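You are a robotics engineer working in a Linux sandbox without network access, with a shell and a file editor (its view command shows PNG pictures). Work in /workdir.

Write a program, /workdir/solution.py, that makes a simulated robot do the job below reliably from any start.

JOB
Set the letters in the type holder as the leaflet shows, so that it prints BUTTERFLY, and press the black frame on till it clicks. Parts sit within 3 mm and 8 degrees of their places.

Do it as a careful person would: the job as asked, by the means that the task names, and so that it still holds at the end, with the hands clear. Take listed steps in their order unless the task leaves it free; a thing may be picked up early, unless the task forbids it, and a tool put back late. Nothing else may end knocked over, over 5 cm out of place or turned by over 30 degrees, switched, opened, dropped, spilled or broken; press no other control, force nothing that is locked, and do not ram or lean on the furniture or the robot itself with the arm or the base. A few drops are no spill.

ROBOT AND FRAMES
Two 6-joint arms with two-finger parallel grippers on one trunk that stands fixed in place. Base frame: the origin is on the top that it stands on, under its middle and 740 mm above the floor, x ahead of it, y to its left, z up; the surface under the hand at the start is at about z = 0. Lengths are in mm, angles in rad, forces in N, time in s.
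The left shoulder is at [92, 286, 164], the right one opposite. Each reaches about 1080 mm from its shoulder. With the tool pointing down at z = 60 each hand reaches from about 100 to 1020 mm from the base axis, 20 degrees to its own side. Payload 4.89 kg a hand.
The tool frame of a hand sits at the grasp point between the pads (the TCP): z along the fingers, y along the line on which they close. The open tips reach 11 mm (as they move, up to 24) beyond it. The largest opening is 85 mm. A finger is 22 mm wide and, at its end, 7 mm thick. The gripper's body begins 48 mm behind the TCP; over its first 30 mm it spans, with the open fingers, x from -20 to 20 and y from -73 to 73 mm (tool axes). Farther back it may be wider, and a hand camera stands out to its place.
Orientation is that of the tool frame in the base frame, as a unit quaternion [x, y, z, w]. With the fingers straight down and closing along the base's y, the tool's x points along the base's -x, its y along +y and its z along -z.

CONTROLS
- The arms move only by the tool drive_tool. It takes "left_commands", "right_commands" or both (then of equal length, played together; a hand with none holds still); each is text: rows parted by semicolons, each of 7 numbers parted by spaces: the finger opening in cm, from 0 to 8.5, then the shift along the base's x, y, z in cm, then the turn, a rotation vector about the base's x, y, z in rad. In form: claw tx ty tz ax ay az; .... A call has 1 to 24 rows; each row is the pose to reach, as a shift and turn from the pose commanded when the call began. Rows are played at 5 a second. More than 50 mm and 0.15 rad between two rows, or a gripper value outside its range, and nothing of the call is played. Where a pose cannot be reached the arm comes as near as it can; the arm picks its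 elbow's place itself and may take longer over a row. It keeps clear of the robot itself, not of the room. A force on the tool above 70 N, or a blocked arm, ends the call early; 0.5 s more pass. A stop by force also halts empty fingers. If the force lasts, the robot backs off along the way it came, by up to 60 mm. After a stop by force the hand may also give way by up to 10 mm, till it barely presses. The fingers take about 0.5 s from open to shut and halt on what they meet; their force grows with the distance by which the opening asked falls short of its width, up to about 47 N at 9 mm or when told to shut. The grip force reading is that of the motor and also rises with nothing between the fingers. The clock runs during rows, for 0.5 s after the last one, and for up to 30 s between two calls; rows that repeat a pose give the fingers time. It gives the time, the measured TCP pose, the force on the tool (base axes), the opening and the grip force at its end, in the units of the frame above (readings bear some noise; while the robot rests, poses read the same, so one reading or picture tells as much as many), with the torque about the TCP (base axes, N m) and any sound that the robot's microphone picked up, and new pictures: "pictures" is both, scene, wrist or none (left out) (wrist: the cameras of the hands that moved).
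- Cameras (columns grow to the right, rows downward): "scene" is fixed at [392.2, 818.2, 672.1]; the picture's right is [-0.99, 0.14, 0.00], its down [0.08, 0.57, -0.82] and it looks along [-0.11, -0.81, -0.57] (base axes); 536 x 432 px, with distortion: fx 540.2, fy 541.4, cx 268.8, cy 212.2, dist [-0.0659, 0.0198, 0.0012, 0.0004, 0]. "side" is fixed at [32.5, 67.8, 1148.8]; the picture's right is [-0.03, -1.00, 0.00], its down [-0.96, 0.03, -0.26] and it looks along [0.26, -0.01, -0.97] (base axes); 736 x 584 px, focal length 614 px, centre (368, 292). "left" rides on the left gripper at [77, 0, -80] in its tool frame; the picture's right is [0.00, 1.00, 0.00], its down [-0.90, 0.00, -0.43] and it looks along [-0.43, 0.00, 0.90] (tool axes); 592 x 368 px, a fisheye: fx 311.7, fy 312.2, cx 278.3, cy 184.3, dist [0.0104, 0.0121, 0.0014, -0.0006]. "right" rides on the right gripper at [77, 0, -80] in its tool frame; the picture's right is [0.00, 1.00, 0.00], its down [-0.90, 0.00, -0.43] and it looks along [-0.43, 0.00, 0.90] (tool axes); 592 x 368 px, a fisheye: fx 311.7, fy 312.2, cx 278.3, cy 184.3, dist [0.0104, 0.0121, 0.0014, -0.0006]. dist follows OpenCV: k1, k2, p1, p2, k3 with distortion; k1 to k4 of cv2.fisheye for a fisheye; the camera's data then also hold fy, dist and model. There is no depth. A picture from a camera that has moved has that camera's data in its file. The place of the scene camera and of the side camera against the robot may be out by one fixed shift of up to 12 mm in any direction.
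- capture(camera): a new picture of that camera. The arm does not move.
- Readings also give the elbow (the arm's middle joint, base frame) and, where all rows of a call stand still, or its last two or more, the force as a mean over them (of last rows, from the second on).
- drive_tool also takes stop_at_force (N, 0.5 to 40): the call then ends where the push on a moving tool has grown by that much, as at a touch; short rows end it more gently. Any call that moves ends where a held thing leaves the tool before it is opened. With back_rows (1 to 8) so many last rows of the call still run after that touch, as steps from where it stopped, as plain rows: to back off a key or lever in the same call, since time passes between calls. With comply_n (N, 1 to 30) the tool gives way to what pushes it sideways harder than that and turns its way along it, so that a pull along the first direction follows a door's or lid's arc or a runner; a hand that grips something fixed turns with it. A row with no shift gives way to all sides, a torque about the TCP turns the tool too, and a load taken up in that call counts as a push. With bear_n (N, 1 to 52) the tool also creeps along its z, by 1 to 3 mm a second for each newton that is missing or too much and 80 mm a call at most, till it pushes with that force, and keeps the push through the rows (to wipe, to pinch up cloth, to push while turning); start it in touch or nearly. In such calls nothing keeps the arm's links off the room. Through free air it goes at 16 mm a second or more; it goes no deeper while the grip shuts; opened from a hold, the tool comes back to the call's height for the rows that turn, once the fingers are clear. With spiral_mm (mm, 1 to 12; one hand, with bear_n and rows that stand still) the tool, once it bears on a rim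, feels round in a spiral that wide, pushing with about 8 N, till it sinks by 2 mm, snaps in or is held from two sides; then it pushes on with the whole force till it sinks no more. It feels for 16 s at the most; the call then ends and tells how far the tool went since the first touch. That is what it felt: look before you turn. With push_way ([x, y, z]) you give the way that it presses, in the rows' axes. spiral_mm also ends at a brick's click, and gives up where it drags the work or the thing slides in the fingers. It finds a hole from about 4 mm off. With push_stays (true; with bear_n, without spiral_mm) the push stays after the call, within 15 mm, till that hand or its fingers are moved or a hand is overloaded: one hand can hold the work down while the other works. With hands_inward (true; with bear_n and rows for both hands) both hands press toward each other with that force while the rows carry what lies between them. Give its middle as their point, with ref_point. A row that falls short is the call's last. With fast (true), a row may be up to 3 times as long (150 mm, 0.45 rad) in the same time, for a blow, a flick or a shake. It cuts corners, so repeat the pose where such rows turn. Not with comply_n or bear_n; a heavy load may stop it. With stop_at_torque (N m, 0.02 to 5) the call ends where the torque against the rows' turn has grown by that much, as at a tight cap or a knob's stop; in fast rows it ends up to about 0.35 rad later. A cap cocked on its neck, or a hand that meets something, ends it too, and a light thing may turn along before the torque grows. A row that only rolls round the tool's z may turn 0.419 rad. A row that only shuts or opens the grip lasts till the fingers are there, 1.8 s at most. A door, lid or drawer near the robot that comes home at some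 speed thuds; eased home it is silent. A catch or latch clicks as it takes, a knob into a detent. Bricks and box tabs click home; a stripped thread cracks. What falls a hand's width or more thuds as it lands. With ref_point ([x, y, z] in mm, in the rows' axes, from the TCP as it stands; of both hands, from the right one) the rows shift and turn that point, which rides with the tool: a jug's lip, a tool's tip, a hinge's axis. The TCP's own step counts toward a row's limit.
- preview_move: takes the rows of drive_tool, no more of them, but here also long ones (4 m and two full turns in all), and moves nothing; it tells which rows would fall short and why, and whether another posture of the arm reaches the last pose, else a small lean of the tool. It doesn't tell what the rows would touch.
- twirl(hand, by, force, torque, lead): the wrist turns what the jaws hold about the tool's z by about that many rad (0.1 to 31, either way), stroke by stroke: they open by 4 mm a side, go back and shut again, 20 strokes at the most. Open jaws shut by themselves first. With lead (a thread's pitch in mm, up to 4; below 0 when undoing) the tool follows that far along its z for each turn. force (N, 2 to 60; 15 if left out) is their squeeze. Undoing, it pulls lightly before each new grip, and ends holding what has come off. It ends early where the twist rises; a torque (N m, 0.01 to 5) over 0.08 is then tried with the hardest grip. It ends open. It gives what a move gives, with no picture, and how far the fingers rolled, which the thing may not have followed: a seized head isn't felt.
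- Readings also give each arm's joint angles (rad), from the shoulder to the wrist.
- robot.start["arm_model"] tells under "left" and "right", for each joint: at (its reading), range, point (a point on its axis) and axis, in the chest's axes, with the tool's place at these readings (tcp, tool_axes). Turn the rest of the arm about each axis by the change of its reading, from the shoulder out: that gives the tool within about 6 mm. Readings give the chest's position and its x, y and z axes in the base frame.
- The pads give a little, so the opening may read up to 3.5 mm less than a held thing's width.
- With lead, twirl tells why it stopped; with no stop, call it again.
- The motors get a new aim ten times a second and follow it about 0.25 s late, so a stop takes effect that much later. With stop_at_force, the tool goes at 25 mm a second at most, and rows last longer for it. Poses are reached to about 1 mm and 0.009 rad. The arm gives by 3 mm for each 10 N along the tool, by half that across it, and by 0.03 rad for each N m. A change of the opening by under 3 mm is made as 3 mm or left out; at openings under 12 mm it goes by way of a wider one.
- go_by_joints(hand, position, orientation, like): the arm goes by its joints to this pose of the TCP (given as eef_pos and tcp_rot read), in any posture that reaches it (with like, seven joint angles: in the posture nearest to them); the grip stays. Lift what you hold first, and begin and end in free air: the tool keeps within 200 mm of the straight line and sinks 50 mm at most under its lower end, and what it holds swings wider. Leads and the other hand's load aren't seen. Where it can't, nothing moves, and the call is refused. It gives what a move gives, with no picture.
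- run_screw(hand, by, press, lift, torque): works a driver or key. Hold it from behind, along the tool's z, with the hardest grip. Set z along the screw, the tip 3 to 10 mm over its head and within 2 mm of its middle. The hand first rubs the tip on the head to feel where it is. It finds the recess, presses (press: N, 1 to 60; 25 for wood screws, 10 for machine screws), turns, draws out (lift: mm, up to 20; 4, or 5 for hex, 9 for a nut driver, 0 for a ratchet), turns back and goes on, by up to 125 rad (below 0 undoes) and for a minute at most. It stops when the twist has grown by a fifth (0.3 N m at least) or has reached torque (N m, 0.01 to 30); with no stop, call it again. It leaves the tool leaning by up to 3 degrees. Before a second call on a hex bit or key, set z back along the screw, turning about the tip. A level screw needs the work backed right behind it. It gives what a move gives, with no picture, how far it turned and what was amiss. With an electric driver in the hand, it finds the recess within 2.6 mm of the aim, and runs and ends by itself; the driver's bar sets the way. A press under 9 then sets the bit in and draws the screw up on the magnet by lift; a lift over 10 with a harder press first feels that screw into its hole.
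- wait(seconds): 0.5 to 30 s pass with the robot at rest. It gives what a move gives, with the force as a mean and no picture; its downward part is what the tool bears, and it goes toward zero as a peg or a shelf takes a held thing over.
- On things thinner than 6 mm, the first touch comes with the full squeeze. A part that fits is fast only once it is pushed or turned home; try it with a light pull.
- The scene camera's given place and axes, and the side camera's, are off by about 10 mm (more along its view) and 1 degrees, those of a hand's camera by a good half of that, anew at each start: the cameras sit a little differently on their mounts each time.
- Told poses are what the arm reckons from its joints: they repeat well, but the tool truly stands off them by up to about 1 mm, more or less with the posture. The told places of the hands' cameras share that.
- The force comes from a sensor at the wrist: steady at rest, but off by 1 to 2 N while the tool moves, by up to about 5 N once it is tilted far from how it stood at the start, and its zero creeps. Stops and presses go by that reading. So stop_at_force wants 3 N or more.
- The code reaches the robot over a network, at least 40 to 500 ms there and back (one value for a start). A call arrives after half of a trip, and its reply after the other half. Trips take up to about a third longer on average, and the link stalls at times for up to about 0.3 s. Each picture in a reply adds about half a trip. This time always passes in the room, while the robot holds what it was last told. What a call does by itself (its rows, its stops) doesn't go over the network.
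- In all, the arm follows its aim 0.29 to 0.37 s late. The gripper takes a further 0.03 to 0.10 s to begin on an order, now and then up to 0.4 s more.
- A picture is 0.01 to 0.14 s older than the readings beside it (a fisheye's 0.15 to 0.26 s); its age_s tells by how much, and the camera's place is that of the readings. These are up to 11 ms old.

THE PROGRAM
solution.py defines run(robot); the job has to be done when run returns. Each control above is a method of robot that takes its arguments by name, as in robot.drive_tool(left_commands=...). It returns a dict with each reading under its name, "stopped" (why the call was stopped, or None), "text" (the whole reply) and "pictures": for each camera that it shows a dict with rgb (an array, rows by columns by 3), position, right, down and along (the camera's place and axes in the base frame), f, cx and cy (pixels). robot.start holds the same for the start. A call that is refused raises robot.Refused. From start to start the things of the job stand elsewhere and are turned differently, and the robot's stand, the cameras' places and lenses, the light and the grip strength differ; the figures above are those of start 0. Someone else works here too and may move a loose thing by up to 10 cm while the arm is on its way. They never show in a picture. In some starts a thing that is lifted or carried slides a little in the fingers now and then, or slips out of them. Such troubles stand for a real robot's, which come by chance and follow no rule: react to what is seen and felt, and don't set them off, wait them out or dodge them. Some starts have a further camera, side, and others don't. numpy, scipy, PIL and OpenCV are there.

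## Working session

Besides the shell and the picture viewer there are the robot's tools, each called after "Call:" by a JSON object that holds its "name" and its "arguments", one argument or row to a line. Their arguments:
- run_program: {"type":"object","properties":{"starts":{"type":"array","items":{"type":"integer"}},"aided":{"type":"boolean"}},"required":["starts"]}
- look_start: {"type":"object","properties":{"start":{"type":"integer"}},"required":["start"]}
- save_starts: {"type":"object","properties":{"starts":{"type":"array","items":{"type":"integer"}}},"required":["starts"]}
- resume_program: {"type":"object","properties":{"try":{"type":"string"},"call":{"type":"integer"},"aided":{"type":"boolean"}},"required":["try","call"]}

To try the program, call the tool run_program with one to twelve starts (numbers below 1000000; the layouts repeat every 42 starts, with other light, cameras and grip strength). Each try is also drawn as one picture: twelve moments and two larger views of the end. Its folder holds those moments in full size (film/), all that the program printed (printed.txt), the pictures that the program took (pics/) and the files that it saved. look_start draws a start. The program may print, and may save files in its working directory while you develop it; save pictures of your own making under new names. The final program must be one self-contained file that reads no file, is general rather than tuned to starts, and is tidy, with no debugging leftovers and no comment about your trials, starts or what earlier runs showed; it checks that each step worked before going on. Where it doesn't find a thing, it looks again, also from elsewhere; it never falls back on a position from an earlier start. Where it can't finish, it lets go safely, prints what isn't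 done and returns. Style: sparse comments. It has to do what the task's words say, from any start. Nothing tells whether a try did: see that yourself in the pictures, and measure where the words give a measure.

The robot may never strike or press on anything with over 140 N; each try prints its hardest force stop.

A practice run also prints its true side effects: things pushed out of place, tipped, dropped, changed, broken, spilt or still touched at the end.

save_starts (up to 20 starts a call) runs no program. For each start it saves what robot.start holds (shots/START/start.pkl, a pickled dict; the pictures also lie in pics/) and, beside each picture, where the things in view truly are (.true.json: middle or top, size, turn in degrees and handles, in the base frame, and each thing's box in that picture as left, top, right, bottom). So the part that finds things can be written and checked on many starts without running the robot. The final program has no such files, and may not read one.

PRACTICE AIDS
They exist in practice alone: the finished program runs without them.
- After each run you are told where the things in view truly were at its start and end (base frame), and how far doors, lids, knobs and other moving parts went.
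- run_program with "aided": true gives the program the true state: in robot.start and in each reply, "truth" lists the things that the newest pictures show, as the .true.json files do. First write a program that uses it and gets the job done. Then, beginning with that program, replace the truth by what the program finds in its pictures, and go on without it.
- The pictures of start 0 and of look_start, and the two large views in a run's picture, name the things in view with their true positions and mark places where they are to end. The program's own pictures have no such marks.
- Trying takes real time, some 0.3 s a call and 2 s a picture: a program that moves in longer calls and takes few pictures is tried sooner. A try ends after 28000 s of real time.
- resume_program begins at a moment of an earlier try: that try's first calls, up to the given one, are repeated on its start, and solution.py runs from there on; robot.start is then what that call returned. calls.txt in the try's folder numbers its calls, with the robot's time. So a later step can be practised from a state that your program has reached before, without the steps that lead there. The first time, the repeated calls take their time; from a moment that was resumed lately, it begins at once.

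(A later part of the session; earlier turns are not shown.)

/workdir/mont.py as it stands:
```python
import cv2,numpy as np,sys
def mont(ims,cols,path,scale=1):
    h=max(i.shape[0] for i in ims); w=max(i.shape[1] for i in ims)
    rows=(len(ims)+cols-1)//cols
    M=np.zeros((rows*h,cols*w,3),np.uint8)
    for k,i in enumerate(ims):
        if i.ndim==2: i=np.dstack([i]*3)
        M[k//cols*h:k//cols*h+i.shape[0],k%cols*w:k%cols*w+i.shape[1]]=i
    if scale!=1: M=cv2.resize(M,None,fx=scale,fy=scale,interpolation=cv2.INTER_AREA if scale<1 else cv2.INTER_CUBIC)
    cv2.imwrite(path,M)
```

Call:
{"name": "run_program", "arguments": {
  "starts": [0]
}}

```text
start 0: the program ran to its end; ended at 81 s after 38 calls; force stops 0; side effects: none; picture: runs/009_start0/film.png
truly, at the start (base frame, mm): letter b stamp middle [331.0, 268.0, 23.0], turned -110.0 degrees; letter u stamp middle [222.0, -466.0, 15.0], turned -95.0 degrees; letter t stamp middle [207.0, 110.0, 7.0], turned -178.0 degrees; letter t stamp middle [325.0, -237.0, 23.0], turned -92.0 degrees; letter e stamp middle [323.0, 144.0, 23.0], turned -92.0 degrees; letter r stamp middle [209.0, 61.0, 7.0], turned 6.0 degrees; letter f stamp middle [174.0, -232.0, 15.0], turned -49.0 degrees; letter l stamp middle [119.0, 35.0, 15.0], turned -146.0 degrees; letter y stamp middle [498.0, 44.0, 15.0], turned -158.0 degrees; clamp frame middle [458.0, -330.0, 21.0], turned -88.0 degrees; stamp leaflet middle [629.0, -109.0, 133.0], turned -90.0 degrees; letter v stamp middle [361.0, -273.0, 23.0], turned -83.0 degrees; floral fabric middle [387.0, 430.0, 24.0], its own corners [[320.0, 520.0, 5.0], [261.0, 424.0, 0.0], [400.0, 341.0, 26.0], [510.0, 343.0, 1.0]], 23% lying open; type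 holder middle [317.0, -97.0, 16.0], turned -90.0 degrees; type board middle [378.0, -333.0, 9.0], turned -88.0 degrees; letter a stamp middle [357.0, 228.0, 23.0], turned -90.0 degrees
truly, at the end (base frame, mm): letter b stamp middle [331.0, 268.0, 23.0], turned -110.0 degrees; letter u stamp middle [222.0, -466.0, 15.0], turned -95.0 degrees; letter t stamp middle [207.0, 110.0, 7.0], turned -178.0 degrees; letter t stamp middle [316.0, -131.0, 37.0], turned -90.0 degrees; letter e stamp middle [323.0, 144.0, 23.0], turned -92.0 degrees; letter r stamp middle [209.0, 61.0, 7.0], turned 6.0 degrees; letter f stamp middle [174.0, -232.0, 15.0], turned -49.0 degrees; letter l stamp middle [119.0, 35.0, 15.0], turned -146.0 degrees; letter y stamp middle [498.0, 44.0, 15.0], turned -158.0 degrees; clamp frame middle [458.0, -330.0, 21.0], turned -88.0 degrees; type holder middle [316.0, -97.0, 16.0], turned -90.0 degrees; letter v stamp middle [361.0, -273.0, 23.0], turned -83.0 degrees; letter p stamp middle [357.0, 88.0, 23.0], turned -83.0 degrees; type board middle [378.0, -333.0, 9.0], turned -88.0 degrees; stamp leaflet middle [629.0, -109.0, 133.0], turned -90.0 degrees; letter board middle [357.0, 158.0, 4.0], turned -90.0 degrees
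nd): the force on the tool changed by as much as was asked; the commanded pose now lies on the row's line, as far along as the tool got"]
--- off 0 -1
right t 67.8 [ 317.  -129.4   73. ] err [-0.3  0.3 -0.2] [-0.001  0.001 -0.001] None gap 17.9 23.5 F [-0.7, 0.2, -1.3] [0.496, -0.038, 0.0, 2.382, 2.342, 1.573, 2.068]
right t 70.0 [ 317.  -129.4   55. ] err [-0.1  0.4 12.9] [-0.001  0.001 -0.001] stopped in row 6 (right hand): the force on the tool changed by as much as was asked; the commanded pose now lies on the row's line, as far along as the tool got gap 17.9 23.2 F [-0.8, 0.7, 0.1] [0.496, -0.026, 0.0, 2.388, 2.36, 1.571, 2.068]
   TEXT ["stopped in row 6 (right hand): the force on the tool changed by as much as was asked; the commanded pose now lies on the row's line, as far along as the tool got"]
--- off 0 -2
right t 71.6 [ 317.  -130.4   73. ] err [-0.1 -0.4  0.3] [-0.001  0.001 -0.001] None gap 17.9 23.7 F [-0.9, 0.9, -1.4] [0.492, -0.042, 0.0, 2.384, 2.34, 1.571, 2.065]
right t 73.5 [ 317.  -130.4   55. ] err [-0.2 -0.2 13.9] [-0.001  0.001 -0.001] stopped in row 5 (right hand): the force on the tool changed by as much as was asked; the commanded pose now lies on the row's line, as far along as the tool got gap 17.9 23.1 F [-0.5, 0.6, 0.3] [0.492, -0.031, 0.0, 2.389, 2.354, 1.571, 2.065]
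   TEXT ["stopped in row 5 (right hand): the force on the tool changed by as much as was asked; the commanded pose now lies on the row's line, as far along as the tool got"]
--- off 0 0
right t 75.2 [ 317.  -128.4   73. ] err [-0.3 -0.3  0.1] [ 0.006 -0.008 -0.003] None gap 17.9 23.4 F [-1.6, 0.1, -1.3] [0.496, -0.042, 0.0, 2.389, 2.358, 1.569, 2.068]
right t 77.2 [ 317.  -128.4   55. ] err [-0.1 -0.5 13. ] [ 0.006 -0.008 -0.003] stopped in row 6 (right hand): the force on the tool changed by as much as was asked; the commanded pose now lies on the row's line, as far along as the tool got gap 17.9 23.1 F [-1.4, 0.3, -0.4] [0.496, -0.03, 0.0, 2.395, 2.375, 1.569, 2.066]
   TEXT ["stopped in row 6 (right hand): the force on the tool changed by as much as was asked; the commanded pose now lies on the row's line, as far along as the tool got"]
right t 79.0 [ 316.9 -128.9   68. ] err [0.2 0.  0.1] [-0.001  0.001 -0.001] None gap 25.9 0.0 F [-0.3, 1.0, -1.5] [0.496, -0.026, 0.0, 2.386, 2.358, 1.571, 2.068]
right t 80.8 [ 317.1 -128.9  118.1] err [0.1 0.2 0.3] [-0.001  0.001 -0.001] None gap 25.9 0.1 F [-0.9, 0.0, -0.5] [0.496, -0.133, 0.0, 2.313, 2.178, 1.571, 2.068]
```

```bash
cd /workdir; d=$(ls -d runs/* | tail -1); echo $d; cat $d/printed.txt | sed 's/\[[^]]*\]$//' | cut -c1-260; ls $d/pics/*png | wc -l; python3 -c "
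from mont import *
import glob
f=[x for x in sorted(glob.glob('$d/pics/*right.png')) if '000_' not in x]
mont([cv2.imread(x)[60:330,170:400] for x in f[:8]+f[-4:]],4,'v/a.png',2)
"
```

```text
runs/009_start0
right t 2.3 [ 420 -100  200] err [-0.1  0.   0. ] [0. 0. 0.] None gap 85.1 0.1 F [-0.8, -0.5, 0.0] 
right t 6.2 [ 420 -100   35] err [ 0.1  0.2 -0.5] [-0.     0.003 -0.003] None gap 60.2 0.1 F [-0.6, 0.3, -0.3] 
right t 9.2 [ 420 -100    5] err [-0.2  0.1 13.9] [-0.     0.003 -0.003] stopped in row 11 (right hand): the force on the tool changed by as much as was asked; the commanded pose now lies on the row's line, as far along as the tool got gap 60.2 0.0 F [-1.1, 0.
   TEXT 
right t 10.7 [419.8 -99.9  18.9] err [0.1 0.  0. ] [-0.     0.003 -0.003] None gap 60.2 0.1 F [-0.8, -0.1, -0.4] 
right t 12.3 [ 420 -100   35] err [ 0.  -0.1 -0.2] [-0.001 -0.007 -0.003] None gap 41.9 0.1 F [-0.4, 0.0, -0.9] 
right t 14.8 [ 420 -100    5] err [-0.2  0.1 17.1] [-0.003 -0.006 -0.001] stopped in row 9 (right hand): the force on the tool changed by as much as was asked; the commanded pose now lies on the row's line, as far along as the tool got gap 41.9 0.0 F [-0.7, 0.
   TEXT 
right t 16.4 [419.8 -99.9  22.1] err [0.1 0.  0. ] [-0.001  0.001 -0.003] None gap 41.9 0.0 F [-1.1, 0.4, -0.4] 
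right t 17.9 [ 420 -100   35] err [ 0.  -0.2 -0.3] [-0.     0.003  0.007] None gap 17.9 0.0 F [-0.4, 0.3, -0.4] 
right t 20.3 [ 420 -100    5] err [ 0.3 -0.1 19.1] [-0.     0.003  0.007] stopped in row 8 (right hand): the force on the tool changed by as much as was asked; the commanded pose now lies on the row's line, as far along as the tool got gap 17.9 0.0 F [-0.6, -0
   TEXT 
right t 21.8 [ 420.3 -100.1   24.1] err [0.1 0.  0. ] [-0.     0.003 -0.001] None gap 17.9 0.0 F [-0.2, -0.4, 0.6] 
right t 23.6 [ 420 -100  100] err [ 0.4 -0.3  0.3] [-0.     0.003 -0.001] None gap 33.9 0.1 F [0.0, 0.1, -1.1] 
right t 25.9 [ 325 -234  110] err [ 0.2 -0.4 -0.2] [ 0.006  0.003 -0.005] None gap 33.9 0.1 F [-0.1, 0.7, -1.7] 
right t 30.1 [ 325 -234   45] err [ 0.2 -0.1  0.4] [ 0.006  0.003 -0.005] None gap 33.9 0.2 F [-1.0, -1.0, 0.6] 
right t 32.1 [ 325 -234   45] err [ 0.2 -0.1  0.4] [ 0.006  0.003 -0.005] None gap 17.9 23.1 F [-0.8, -0.5, 0.3] 
right t 34.0 [ 325 -234  110] err [ 0.3 -0.1 -0.1] [ 0.006  0.003 -0.005] None gap 17.9 23.2 F [-0.7, 0.6, -0.6] 
right t 36.1 [ 317.  -128.4  110. ] err [ 0.  -0.2  0.2] [ 0.003  0.    -0.003] None gap 17.9 23.8 F [-0.5, 0.7, 0.3] 
--- off 0 0
right t 37.6 [ 317.  -128.4   73. ] err [ 0.3 -0.3 -0.2] [ 0.001  0.001 -0.003] None gap 17.9 22.8 F [-0.4, 0.6, 0.1] 
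right t 40.8 [ 317.  -128.4   55. ] err [0.3 0.  4.4] [ 0.001  0.001 -0.003] stopped in row 11 (right hand): the force on the tool changed by as much as was asked; the commanded pose now lies on the row's line, as far along as the tool got gap 17.9 23.3 F [-1.
   TEXT 
--- off 1 0
right t 42.5 [ 318.  -128.4   73. ] err [-0.4 -0.2 -0.1] [ 0.001  0.001 -0.003] None gap 17.9 22.9 F [-0.7, 0.6, -0.8] 
right t 44.8 [ 318.  -128.4   55. ] err [-0.6 -0.2 12.3] [ 0.001  0.001 -0.003] stopped in row 7 (right hand): the force on the tool changed by as much as was asked; the commanded pose now lies on the row's line, as far along as the tool got gap 17.9 23.1 F [0
   TEXT 
--- off 2 0
right t 46.5 [ 319.  -128.4   73. ] err [0.2 0.6 0.1] [ 0.001  0.001 -0.003] None gap 17.9 22.7 F [-1.4, 0.4, -1.0] 
right t 48.5 [ 319.  -128.4   55. ] err [ 0.1  0.3 13.8] [ 0.001  0.001 -0.003] stopped in row 6 (right hand): the force on the tool changed by as much as was asked; the commanded pose now lies on the row's line, as far along as the tool got gap 17.9 22.6 F [-
   TEXT 
--- off -1 0
right t 50.2 [ 316.  -128.4   73. ] err [ 0.9 -0.2  0.1] [0.003 0.    0.006] None gap 17.9 23.3 F [0.0, 0.2, -0.8] 
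right t 53.4 [ 316.  -128.4   55. ] err [0.3 0.  4.3] [ 0.001 -0.007  0.006] stopped in row 12 (right hand): the force on the tool changed by as much as was asked; the commanded pose now lies on the row's line, as far along as the tool got gap 17.9 23.6 F [-0.
   TEXT 
--- off -2 0
right t 55.1 [ 315.  -128.4   73. ] err [-0.1  0.2 -0.3] [-0.004  0.001 -0.003] None gap 17.9 22.6 F [-0.7, 0.1, -1.5] 
right t 58.5 [ 315.  -128.4   55. ] err [-0.2 -0.2  4.3] [-0.004  0.001 -0.003] stopped in row 12 (right hand): the force on the tool changed by as much as was asked; the commanded pose now lies on the row's line, as far along as the tool got gap 17.9 23.0 F [
   TEXT 
--- off 0 1
right t 60.2 [ 317.  -127.4   73. ] err [ 0.  -0.2  0. ] [-0.004  0.001 -0.003] None gap 17.9 23.2 F [-1.0, -0.2, -1.5] 
right t 62.3 [ 317.  -127.4   55. ] err [-0.4 -0.5 12.7] [-0.003  0.003 -0.003] stopped in row 6 (right hand): the force on the tool changed by as much as was asked; the commanded pose now lies on the row's line, as far along as the tool got gap 17.9 23.4 F [-
   TEXT 
--- off 0 2
right t 64.0 [ 317.  -126.4   73. ] err [0.9 0.5 0.1] [0.004 0.001 0.007] None gap 17.9 23.1 F [-0.9, -0.2, -0.9] 
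right t 66.1 [ 317.  -126.4   55. ] err [ 0.8  0.5 14.3] [0.004 0.001 0.007] stopped in row 6 (right hand): the force on the tool changed by as much as was asked; the commanded pose now lies on the row's line, as far along as the tool got gap 17.9 23.3 F [-1.0
   TEXT 
--- off 0 -1
right t 67.8 [ 317.  -129.4   73. ] err [-0.3  0.3 -0.2] [-0.001  0.001 -0.001] None gap 17.9 23.5 F [-0.7, 0.2, -1.3] 
right t 70.0 [ 317.  -129.4   55. ] err [-0.1  0.4 12.9] [-0.001  0.001 -0.001] stopped in row 6 (right hand): the force on the tool changed by as much as was asked; the commanded pose now lies on the row's line, as far along as the tool got gap 17.9 23.2 F [-
   TEXT 
--- off 0 -2
right t 71.6 [ 317.  -130.4   73. ] err [-0.1 -0.4  0.3] [-0.001  0.001 -0.001] None gap 17.9 23.7 F [-0.9, 0.9, -1.4] 
right t 73.5 [ 317.  -130.4   55. ] err [-0.2 -0.2 13.9] [-0.001  0.001 -0.001] stopped in row 5 (right hand): the force on the tool changed by as much as was asked; the commanded pose now lies on the row's line, as far along as the tool got gap 17.9 23.1 F [-
   TEXT 
--- off 0 0
right t 75.2 [ 317.  -128.4   73. ] err [-0.3 -0.3  0.1] [ 0.006 -0.008 -0.003] None gap 17.9 23.4 F [-1.6, 0.1, -1.3] 
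right t 77.2 [ 317.  -128.4   55. ] err [-0.1 -0.5 13. ] [ 0.006 -0.008 -0.003] stopped in row 6 (right hand): the force on the tool changed by as much as was asked; the commanded pose now lies on the row's line, as far along as the tool got gap 17.9 23.1 F [-
   TEXT 
right t 79.0 [ 316.9 -128.9   68. ] err [0.2 0.  0.1] [-0.001  0.001 -0.001] None gap 25.9 0.0 F [-0.3, 1.0, -1.5] 
right t 80.8 [ 317.1 -128.9  118.1] err [0.1 0.2 0.3] [-0.001  0.001 -0.001] None gap 25.9 0.1 F [-0.9, 0.0, -0.5] 
30
```

View /workdir/v/a.png

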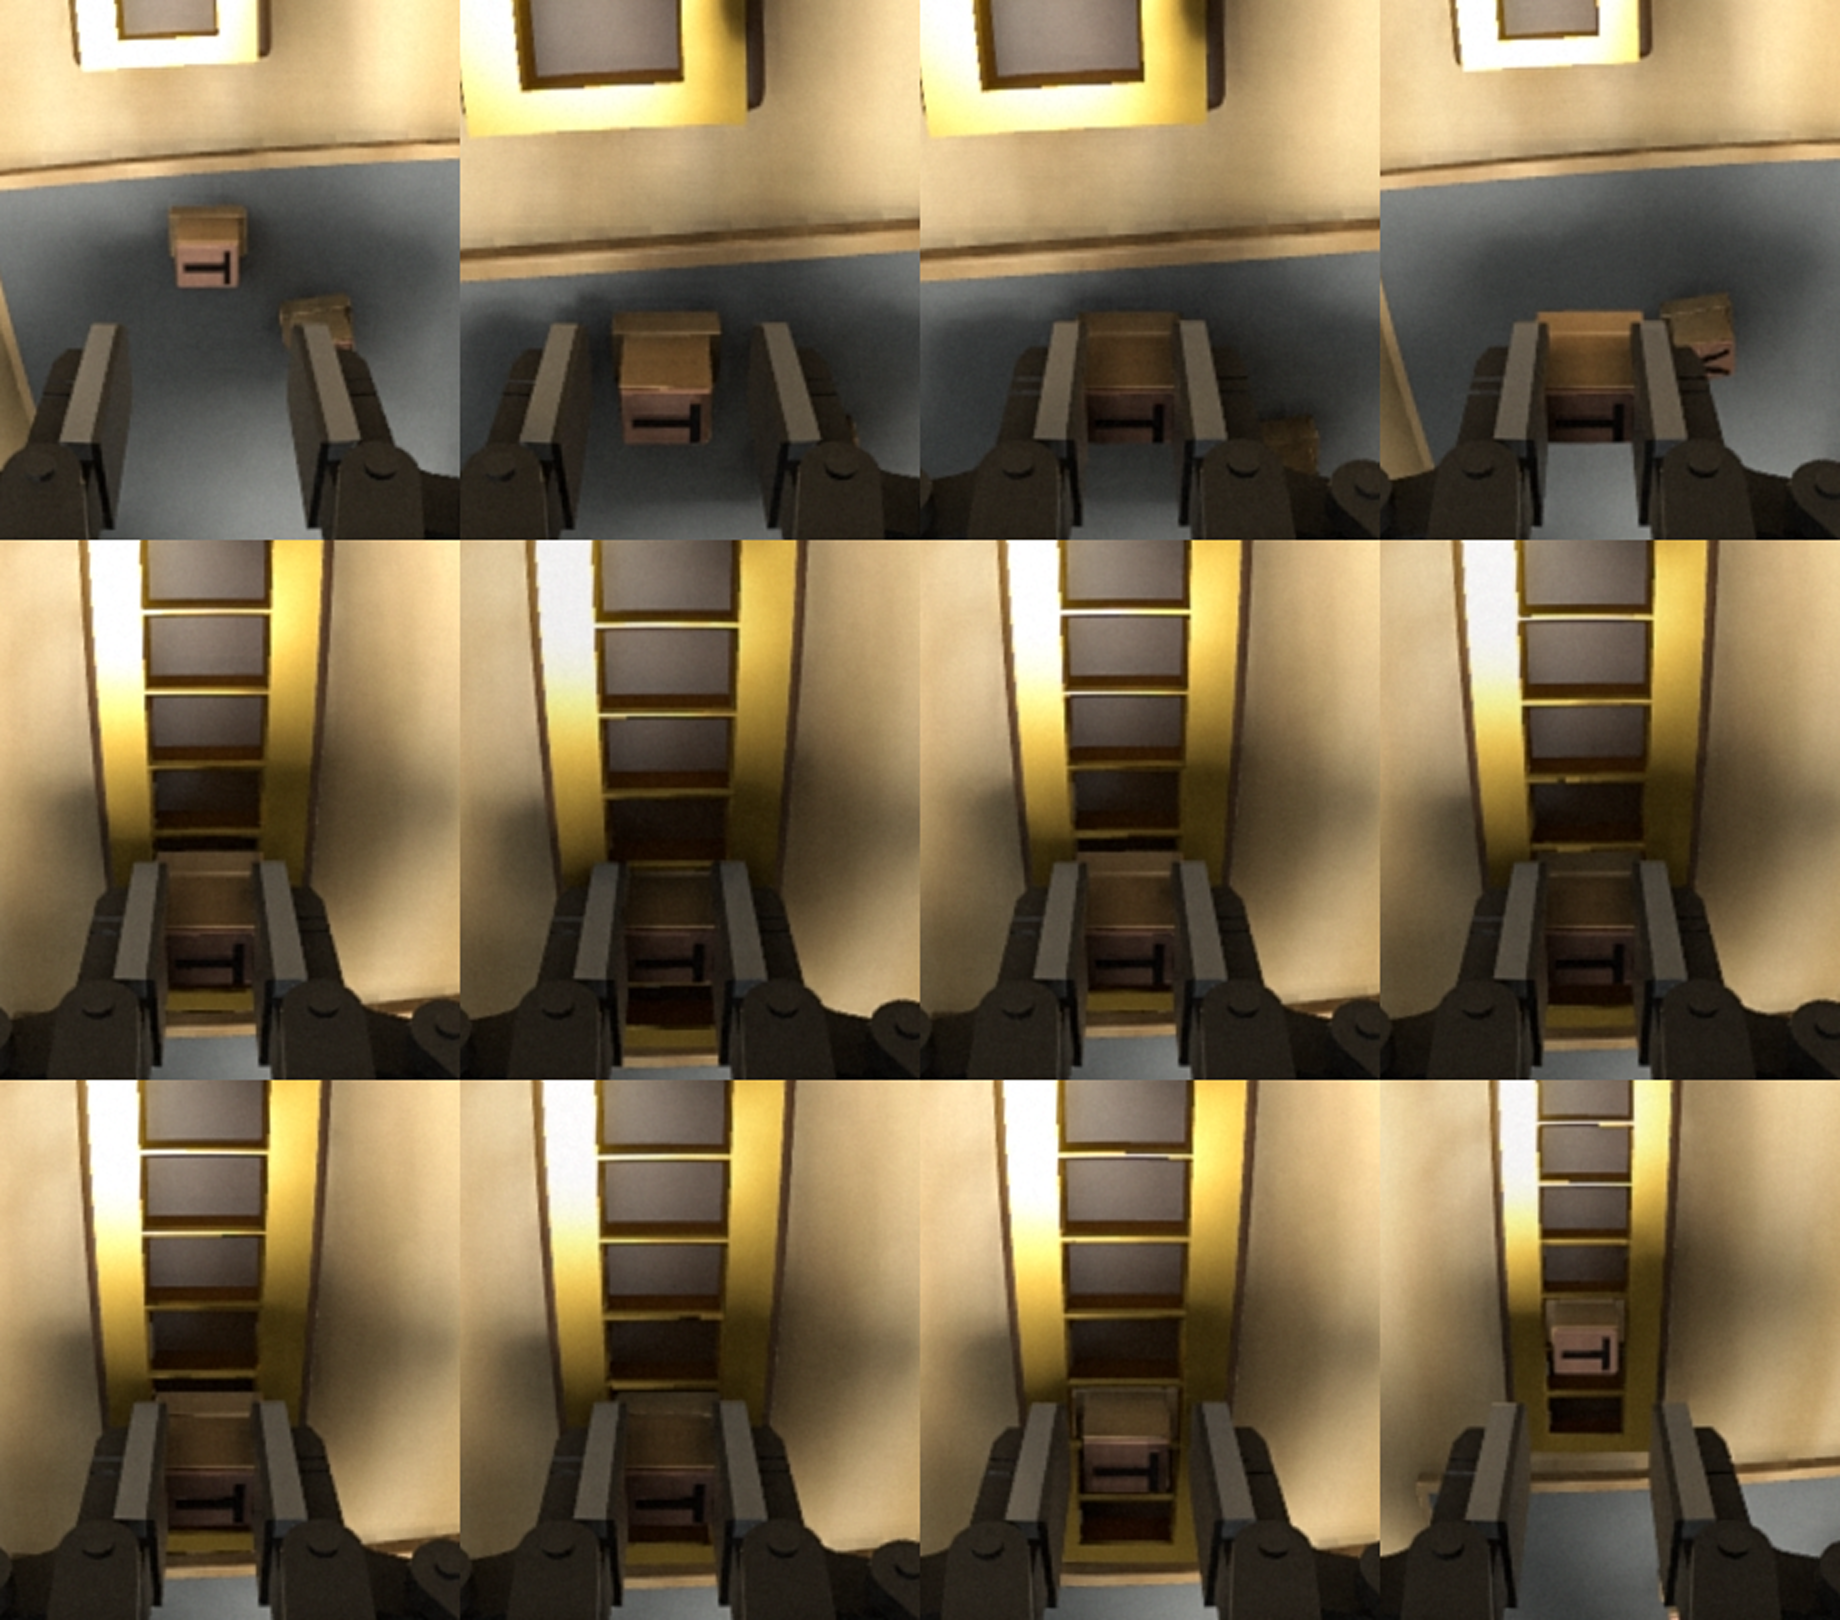

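```bash
cd /workdir && ls -la && cat exp_base.py && cat vis0.py
```

```text
total 72
drwxr-xr-x  7 agent agent 4096 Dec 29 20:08 .
drwxr-xr-x 22 root  root  4096 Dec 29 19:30 ..
-rw-r--r--  1 agent agent 2504 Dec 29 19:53 exp_base.py
-rw-r--r--  1 agent agent 2649 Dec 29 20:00 kin0.py
-rw-r--r--  1 agent agent 1699 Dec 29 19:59 m1.py
-rw-r--r--  1 agent agent  489 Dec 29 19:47 mont.py
-rw-r--r--  1 agent agent 1876 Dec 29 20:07 p1.py
-rw-r--r--  1 agent agent 2214 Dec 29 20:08 p2.py
drwxr-xr-x  2 agent agent 4096 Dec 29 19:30 pics
drwxr-xr-x  8 agent agent 4096 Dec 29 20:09 runs
drwxr-xr-x 48 agent agent 4096 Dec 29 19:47 shots
-rw-r--r--  1 agent agent 3508 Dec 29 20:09 solution.py
drwxr-xr-x  3 agent agent 4096 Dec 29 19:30 start0
-rw-r--r--  1 agent agent  775 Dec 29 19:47 tr.py
-rw-r--r--  1 agent agent  710 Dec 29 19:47 tr2.py
drwxr-xr-x  2 agent agent 4096 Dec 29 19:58 v
-rw-r--r--  1 agent agent 4138 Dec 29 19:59 vis0.py
import numpy as np, json, pickle, time
from scipy.spatial.transform import Rotation as Rot
np.set_printoptions(suppress=True, precision=3, linewidth=200)
DOWN = np.diag([-1., 1., -1.])
def Rz(a): return Rot.from_rotvec([0,0,a]).as_matrix()
def Ry(a): return Rot.from_rotvec([0,a,0]).as_matrix()
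def Rx(a): return Rot.from_rotvec([a,0,0]).as_matrix()
LOG=[]
def fmt(rows): return ';'.join(' '.join('%.4f' % v for v in r) for r in rows)
class Arm:
    def __init__(s, robot, side):
        s.r, s.side = robot, side
        s.upd(robot.start); s.cp, s.cR = s.p.copy(), s.R.copy(); s.gap=85
    def upd(s, rep):
        s.rep = rep
        s.p = np.array(rep[s.side+'_eef_pos'], float)
        s.R = Rot.from_quat(rep[s.side+'_tcp_rot']).as_matrix()
        LOG.append(rep)
    def move(s, p, R, gap=None, pictures=None, step=40, hold=2, **kw0):
        if gap is not None: s.gap=gap
        while True:
            d = np.array(p, float)-s.cp
            w = Rot.from_matrix(R@s.cR.T).as_rotvec()
            n = int(max(1, np.ceil(np.linalg.norm(d)/step), np.ceil(np.linalg.norm(w)/0.13)))
            m = min(n, 20)
            rows = [[s.gap/10, *(d*k/n/10), *(w*k/n)] for k in range(1, m+1)]
            if m == n: rows += [rows[-1]]*hold
            kw = {s.side+'_commands': fmt(rows), **kw0}
            if pictures and m == n: kw['pictures'] = pictures
            s.upd(s.r.drive_tool(**kw))
            s.cp = s.cp+d*m/n; s.cR = Rot.from_rotvec(w*m/n).as_matrix()@s.cR
            if s.rep['stopped']: s.cp, s.cR = s.p.copy(), s.R.copy()
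            if m == n or s.rep['stopped']: break
        print(s.side, 't',s.rep['clock'], np.round(p,1), 'err', s.p-p, Rot.from_matrix(s.R@R.T).as_rotvec(), s.rep['stopped'], 'gap',s.rep[s.side+'_finger_gap'], s.rep[s.side+'_grip_force'], 'F',s.rep[s.side+'_force'], s.rep[s.side+'_joint angles'])
        extra=[l for l in s.rep['text'].split('\n') if not l.startswith(('left_','right_','clock','chest')) and 'joints allow' not in l]
        if extra: print('   TEXT', extra)
        return s.rep
    def look(s, tgt, dist, R, **kw):
        cam = np.array([77,0,-80.]); al = np.array([-0.43,0,0.903])
        p = np.array(tgt)-R@(cam+al*dist)
        return s.move(p, R, pictures='wrist', **kw)
    def preview(s, poses, gap=30):
        rows=[[gap/10, *((np.array(p)-s.cp)/10), *Rot.from_matrix(R@s.cR.T).as_rotvec()] for p,R in poses]
        return s.r.preview_move(**{s.side+'_commands': fmt(rows)})
def dump(): pickle.dump(LOG, open('log.pkl','wb'))
import numpy as np, cv2, pickle, json
from scipy.spatial.transform import Rotation as Rot
np.set_printoptions(suppress=True, precision=3, linewidth=200)
def rot(v): return Rot.from_rotvec(v).as_matrix()
def pose(p, R=None):
    T=np.eye(4); T[:3,3]=p
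    if R is not None: T[:3,:3]=R
    return T
def twist(v): return pose(v[:3], rot(v[3:]))
def apply(T,P): return P@T[:3,:3].T+T[:3,3]
MOUNT=pose([77,0,-80.], np.column_stack([[0,1,0],[-0.9026,0,-0.4305],[-0.4305,0,0.9026]]))
def sample(img, uv):
    sh=uv.shape[:-1]; m=uv.reshape(-1,2).astype(np.float32); n=len(m)
    m=np.resize(m,(-(-n//1024)*1024,2)).reshape(-1,1024,2)
    o=cv2.remap(img,m,None,cv2.INTER_CUBIC,borderMode=cv2.BORDER_REPLICATE)
    return o.reshape(-1,*img.shape[2:])[:n].reshape(sh+img.shape[2:])
class View:
    def __init__(s,pic,tool=None):
        s.pic=pic; s.rgb=pic['rgb']
        s.told=pose(pic['position'],Rot.from_matrix(np.column_stack([pic['right'],pic['down'],pic['along']])).as_matrix())
        s.tool=tool
        s.cam=s.told
        s.tone=cv2.GaussianBlur(np.sqrt(s.rgb.astype(np.float32)+8),(0,0),0.6)
    def project(s,P,cam=None):
        cam=s.cam if cam is None else cam
        Q=(P-cam[:3,3])@cam[:3,:3]
        r=np.hypot(Q[...,0],Q[...,1])+1e-9; t=np.arctan2(r,Q[...,2]); k=s.pic['dist']; t2=t*t
        d=t*(1+t2*(k[0]+t2*(k[1]+t2*(k[2]+t2*k[3]))))/r
        return np.stack([s.pic['f']*d*Q[...,0]+s.pic['cx'],s.pic['fy']*d*Q[...,1]+s.pic['cy']],-1)
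def load(run):
    V=[]
    for r in pickle.load(open(f'runs/{run}/log.pkl','rb'))[2:]:
        for side in('left','right'):
            if side in r['pictures']:
                v=View(r['pictures'][side],pose(r[side+'_eef_pos'],Rot.from_quat(r[side+'_tcp_rot']).as_matrix())); v.side=side; v.gap=r[side+'_finger_gap']; V.append(v)
    return V

def seg(a,b,n,col=(0,0,0),trim=0.08):
    a,b=np.array(a,float),np.array(b,float); t=(np.arange(n)+.5)/n; t=trim+(1-2*trim)*t
    return a+t[:,None]*(b-a), np.tile((b-a)/np.linalg.norm(b-a),(n,1)), np.tile(col,(n,1))
def rect(cx,cy,hx,hy,z,nx,ny,col=(0,0,0)):
    c=[[cx-hx,cy-hy,z],[cx+hx,cy-hy,z],[cx+hx,cy+hy,z],[cx-hx,cy+hy,z]]
    return [seg(c[i],c[(i+1)%4],(nx,ny)[i%2],col) for i in range(4)]
def cat(L): return tuple(np.concatenate(x) for x in zip(*L))
def find_edges(v,uv,n,col,reach):
    off=np.arange(-reach-1,reach+1.01,0.25)
    prof=sample(v.tone,uv[:,None]+off[None,:,None]*n[:,None])
    dd=prof[:,4:]-prof[:,:-4]
    g=np.where(col.any(1)[:,None],np.einsum('nkc,nc->nk',dd,col),np.linalg.norm(dd,axis=2)); off=off[2:-2]
    i=np.argmax(g*np.exp(-0.5*(off/reach)**2),1); k=np.arange(len(i))
    for _ in range(3):
        i=np.clip(i,1,len(off)-2); i=i+(g[k,i+1]>g[k,i])-(g[k,i-1]>g[k,i]).astype(int)
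    ok=(i>0)&(i<len(off)-1); i=np.clip(i,1,len(off)-2)
    a,b,c=g[k,i-1],g[k,i],g[k,i+1]
    d=off[i]+0.25*np.clip(0.5*(a-c)/(a-2*b+c-1e-9),-1,1)
    h,w=v.rgb.shape[:2]
    ok&=(uv[:,0]>3)&(uv[:,0]<w-4)&(uv[:,1]>3)&(uv[:,1]<h-4)
    return d,b*ok
def fit(x,model,reaches,prior,eps=None,x0=None):
    x=np.array(x,float); x0=x.copy() if x0 is None else x0
    for reach in reaches:
        M=model(x); N=[];D=[];W=[]
        for v,uv,ut,col in M:
            t=ut-uv; t/=np.linalg.norm(t,axis=1,keepdims=True); n=t[:,::-1]*[-1,1]
            d,g=find_edges(v,uv,n,col,reach); N.append(n);D.append(d);W.append(np.clip((g-0.15)/0.6,0,1))
        N,D,W=map(np.concatenate,(N,D,W)); U=np.concatenate([m[1] for m in M])
        J=[]
        for i in range(len(x)):
            e=np.zeros(len(x)); e[i]=1e-4
            J.append(((np.concatenate([m[1] for m in model(x+e)])-U)*N).sum(1)/1e-4)
        J=np.array(J).T; dx=np.zeros(len(x))
        for it in range(6):
            r=D-J@dx; w=W/(1+(r/max(0.7,reach/2/(1+it*0.3)))**2)**2
            dx=np.linalg.solve(J.T@(w[:,None]*J)+np.diag(prior**-2.),J.T@(w*D)+(x0-x)/prior**2)
        x+=dx
    return x,r,W
def draw(v,uv,s=3,col=(0,0,255),im=None):
    if im is None: im=cv2.resize(v.rgb[:,:,::-1],None,fx=s,fy=s,interpolation=cv2.INTER_CUBIC)
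    for p in uv: cv2.circle(im,tuple(np.round(((p+.5)*s-.5)*8).astype(int).tolist()),8,col,-1,cv2.LINE_AA,3)
    return im
```

```bash
cd /workdir && cat kin0.py && cat m1.py && cat tr.py && cat mont.py && python3 tr.py 0
```

```text
import numpy as np
from scipy.spatial.transform import Rotation as Rot
UP=np.array([0,0,1.])
def dot(a,b): return (a*b).sum(-1)
class Kin:
    def __init__(s,side):
        s.s=1 if side=='right' else -1
        s.base=np.array([60,-420.*s.s,164])
    def axes(s,j0):
        t=s.s*j0; z=np.zeros_like(t)
        e=np.stack([np.cos(t),np.sin(t),z],-1); a=np.stack([-np.sin(t),np.cos(t),z],-1)
        return e,a,s.s*a
    def chain(s,q):
        e,a,n=s.axes(q[...,0]); q=q[...,None]
        lean=lambda t: np.sin(t)*e+np.cos(t)*UP
        u1,u2,u3=lean(q[...,1,:]),lean(q[...,1,:]+q[...,2,:]),lean(q[...,1,:]+q[...,2,:]-q[...,3,:]+np.pi/2)
        z=np.cos(q[...,4,:])*n+np.sin(q[...,4,:])*np.cross(a,u3)
        x=-u3*np.cos(q[...,5,:])-s.s*np.cross(z,u3)*np.sin(q[...,5,:])
        elbow=s.base+425*u1; w1=elbow+392*u2; w2=w1+134*n; w3=w2+100*u3
        T=np.zeros(z.shape[:-1]+(4,4)); T[...,3,3]=1
        T[...,:3,0],T[...,:3,1],T[...,:3,2],T[...,:3,3]=x,np.cross(z,x),z,w3+242.2*z
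        return T,(n,u1,u2,u3,elbow,w1,w2,w3)
    def fk(s,q): return s.chain(q)[0]
    def ik(s,T):
        z=T[...,:3,2]; W=T[...,:3,3]-242.2*z-s.base
        with np.errstate(invalid='ignore',divide='ignore'):
            j0=s.s*np.arctan2(W[...,1],W[...,0])-np.arcsin(134/np.hypot(W[...,0],W[...,1]))
            e,a,n=s.axes(j0)
            j5=np.arccos(dot(z,n)); u3=np.cross(z,a)/np.sin(j5)[...,None]
            P=W-100*u3; r,h=dot(P,e),P[...,2]
            j3=np.arccos((r*r+h*h-425**2-392**2)/(2*425*392))
            j1=np.arctan2(r,h)-np.arctan2(392*np.sin(j3),425+392*np.cos(j3))
            j4=j1+j3+np.pi/2-(np.arctan2(dot(u3,e),u3[...,2])+np.pi/2)%(2*np.pi)+np.pi/2
            x=T[...,:3,0]; j6=np.arctan2(-s.s*dot(x,np.cross(z,u3)),-dot(x,u3))
        return np.stack([j0,j1,j3,j4,j5,j6],-1)
    def caps(s,q):
        T,(n,u1,u2,u3,el,w1,w2,w3)=s.chain(q); B=s.base+0*n
        tp=lambda v: T[...,:3,3]+T[...,:3,:3]@np.array(v,float)
        return dict(foot=(B-150*UP,B-140*UP,75), shoulder=(B-100*UP,B+20*UP,60), house=(B+38*n,B+158*n,60), upper=(B+138*n,B+138*n+400*u1,50),
          elbow=(el+27*n,el+147*n,55), fore=(el+7*n+10*u2,el+7*n+390*u2,38), w1=(w1-13*n,w1+127*n,40), w2=(w2-20*u3,w2+100*u3,40),
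          w3=(w3-20*T[...,:3,2],tp([0,0,-100]),40), palm=(tp([0,-45,-45]),tp([0,45,-45]),22), cam=(tp([77,0,-85]),tp([80,0,-95]),18), fing=(tp([0,0,-40]),tp([0,0,10]),18))
def segdist(a,b,c,d):
    u,v,w=b-a,d-c,a-c
    A,B,C,D,E=dot(u,u),dot(u,v),dot(v,v),dot(u,w),dot(v,w)
    s=np.clip((B*E-C*D)/(A*C-B*B+1e-6),0,1); t=np.clip((B*s+E)/C,0,1); s=np.clip((B*t-D)/A,0,1)
    return np.linalg.norm(w+s[...,None]*u-t[...,None]*v,axis=-1)
from vis0 import *
from mont import mont
V=load('007_start0')
G=(0.5,0.85,0); WOOD=(0.7,0,-0.7)
def scene(x):
    a,b,pitch,c,e,z,bx,by=x[:8]
    L=rect(0,0,b,a,32,10,30)
    for i in range(9): L+=rect(0,(i-4)*pitch,e,c,z,5,3,G)
    out=[]
    for LL,p in ((L,np.r_[x[8:11],0,0,x[11]]),(rect(0,0,bx,by,8,40,40,WOOD),np.r_[x[12:14],x[10],0,0,x[14]]),(rect(0,0,bx,by,8,40,40,WOOD),np.r_[x[15:17],x[10],0,0,x[17]])):
        P,T,C=cat(LL); H=twist(p); out.append((apply(H,P),apply(H,P+0.1*T),C))
    return cat(out)
res={}
for side,m0 in (('right',[-0.059,0.228,-4.713,-0.012,0.014,0.003]),('left',[3.494,2.038,-9.895,-0.01,-0.002,0.008])):
  for src in ('cam','tool'):
    W=[v for v in V if v.side==side][:13]
    def model(x):
        P,T,C=scene(x[6:]); out=[]
        for v in W:
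            cam=(v.told if src=='cam' else v.tool@MOUNT)@twist(x[:6])
            out.append((v,v.project(P,cam),v.project(T,cam),C))
        return out
    x=np.r_[m0,84,23,17,7.5,12.5,31.5,126,116,317,-97,0,0,357,158,0,378,-333,0.035]
    pr=np.r_[10,10,10,.02,.02,.02,2,2,1,1,1,1,5,5,5,5,5,.1,5,5,.1,5,5,.1]
    x,r,w=fit(x,model,[6,6,5,4,3,2,2,1.5,1.5],pr)
    print(side,src,x,np.median(abs(r[w>.5])),(w*(abs(r)<0.4)).mean())
    if src=='cam':
        M=model(x); mont([draw(m[0],m[1],2) for m in M[:4]],2,f'v/{side}.png',0.8)
    for v in W:
        P,T,C=scene(x[6:])
        def m2(y):
            cam=(v.told if src=='cam' else v.tool@MOUNT)@twist(x[:6]); cam=pose(y[:3])@cam@twist(np.r_[0,0,0,y[3:]])
            return [(v,v.project(P,cam),v.project(T,cam),C)]
        y,r,w=fit(np.zeros(6),m2,[3,2,1.5],np.r_[2,2,2,1e-3,1e-3,1e-3])
        print('    ',y[:3],y[3:]*1000,np.median(abs(r[w>.5])).round(2))
import json,glob,pickle,sys
def truth(s):
    d={}
    for f in glob.glob(f'shots/{s}/pics/*.true.json'):
        for t in json.load(open(f))['things']:
            d[(t['name'],tuple(t['centre']))]=t
    return [d[k] for k in sorted(d)]
if __name__=='__main__':
    for s in map(int,sys.argv[1:]):
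        st=pickle.load(open(f'shots/{s}/start.pkl','rb'))
        print('---',s,list(st['pictures']),st['left_eef_pos'],st['right_eef_pos'],st['chest position'])
        for t in truth(s):
            print('  ',t['name'],t['centre'],t.get('size') if 'letter' not in t['name'] or 'board' in t['name'] else '',t.get('yaw'),t.get('tilt'),t.get('foot_top_z'),{k:v for k,v in t.items() if k not in('name','centre','size','yaw','tilt','foot_top_z','box','corners','own_corners')})
import cv2,numpy as np,sys
def mont(ims,cols,path,scale=1):
    h=max(i.shape[0] for i in ims); w=max(i.shape[1] for i in ims)
    rows=(len(ims)+cols-1)//cols
    M=np.zeros((rows*h,cols*w,3),np.uint8)
    for k,i in enumerate(ims):
        if i.ndim==2: i=np.dstack([i]*3)
        M[k//cols*h:k//cols*h+i.shape[0],k%cols*w:k%cols*w+i.shape[1]]=i
    if scale!=1: M=cv2.resize(M,None,fx=scale,fy=scale,interpolation=cv2.INTER_AREA if scale<1 else cv2.INTER_CUBIC)
    cv2.imwrite(path,M)
--- 0 ['scene', 'right', 'left', 'side'] [573.7, 403.7, 344.3] [534.5, -170.4, 329.2] [0.1, -0.0, 164.1]
   clamp frame [458.0, -330.0, 21.0] [168.0, 42.0, 8.0] -88.0 0 [17.0, 25.0] {}
   floral fabric [387.0, 430.0, 24.0] None None None None {'top_z': 66.0, 'lies_open': 0.23}
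   letter a stamp [357.0, 228.0, 23.0]  -90.0 0 [8.0, 39.0] {}
   letter b stamp [331.0, 268.0, 23.0]  -110.0 0 [8.0, 39.0] {}
   letter e stamp [323.0, 144.0, 23.0]  -92.0 0 [8.0, 39.0] {}
   letter f stamp [174.0, -232.0, 15.0]  -49.0 0 [0.0, 31.0] {}
   letter l stamp [119.0, 35.0, 15.0]  -146.0 0 [0.0, 31.0] {}
   letter r stamp [209.0, 61.0, 7.0]  6.0 90 [0.0, 14.0] {}
   letter t stamp [207.0, 110.0, 7.0]  -178.0 90 [0.0, 14.0] {}
   letter t stamp [325.0, -237.0, 23.0]  -92.0 0 [8.0, 39.0] {}
   letter u stamp [222.0, -466.0, 15.0]  -95.0 0 [0.0, 31.0] {}
   letter v stamp [361.0, -273.0, 23.0]  -83.0 0 [8.0, 39.0] {}
   letter y stamp [498.0, 44.0, 15.0]  -158.0 0 [0.0, 31.0] {}
   stamp leaflet [629.0, -109.0, 133.0] [420.0, 193.0, 265.0] -90.0 0 [0.0, 265.0] {}
   type board [378.0, -333.0, 9.0] [240.0, 260.0, 17.0] -88.0 0 [0.0, 17.0] {}
   type holder [317.0, -97.0, 16.0] [170.0, 56.0, 32.0] -90.0 0 [0.0, 32.0] {}
```

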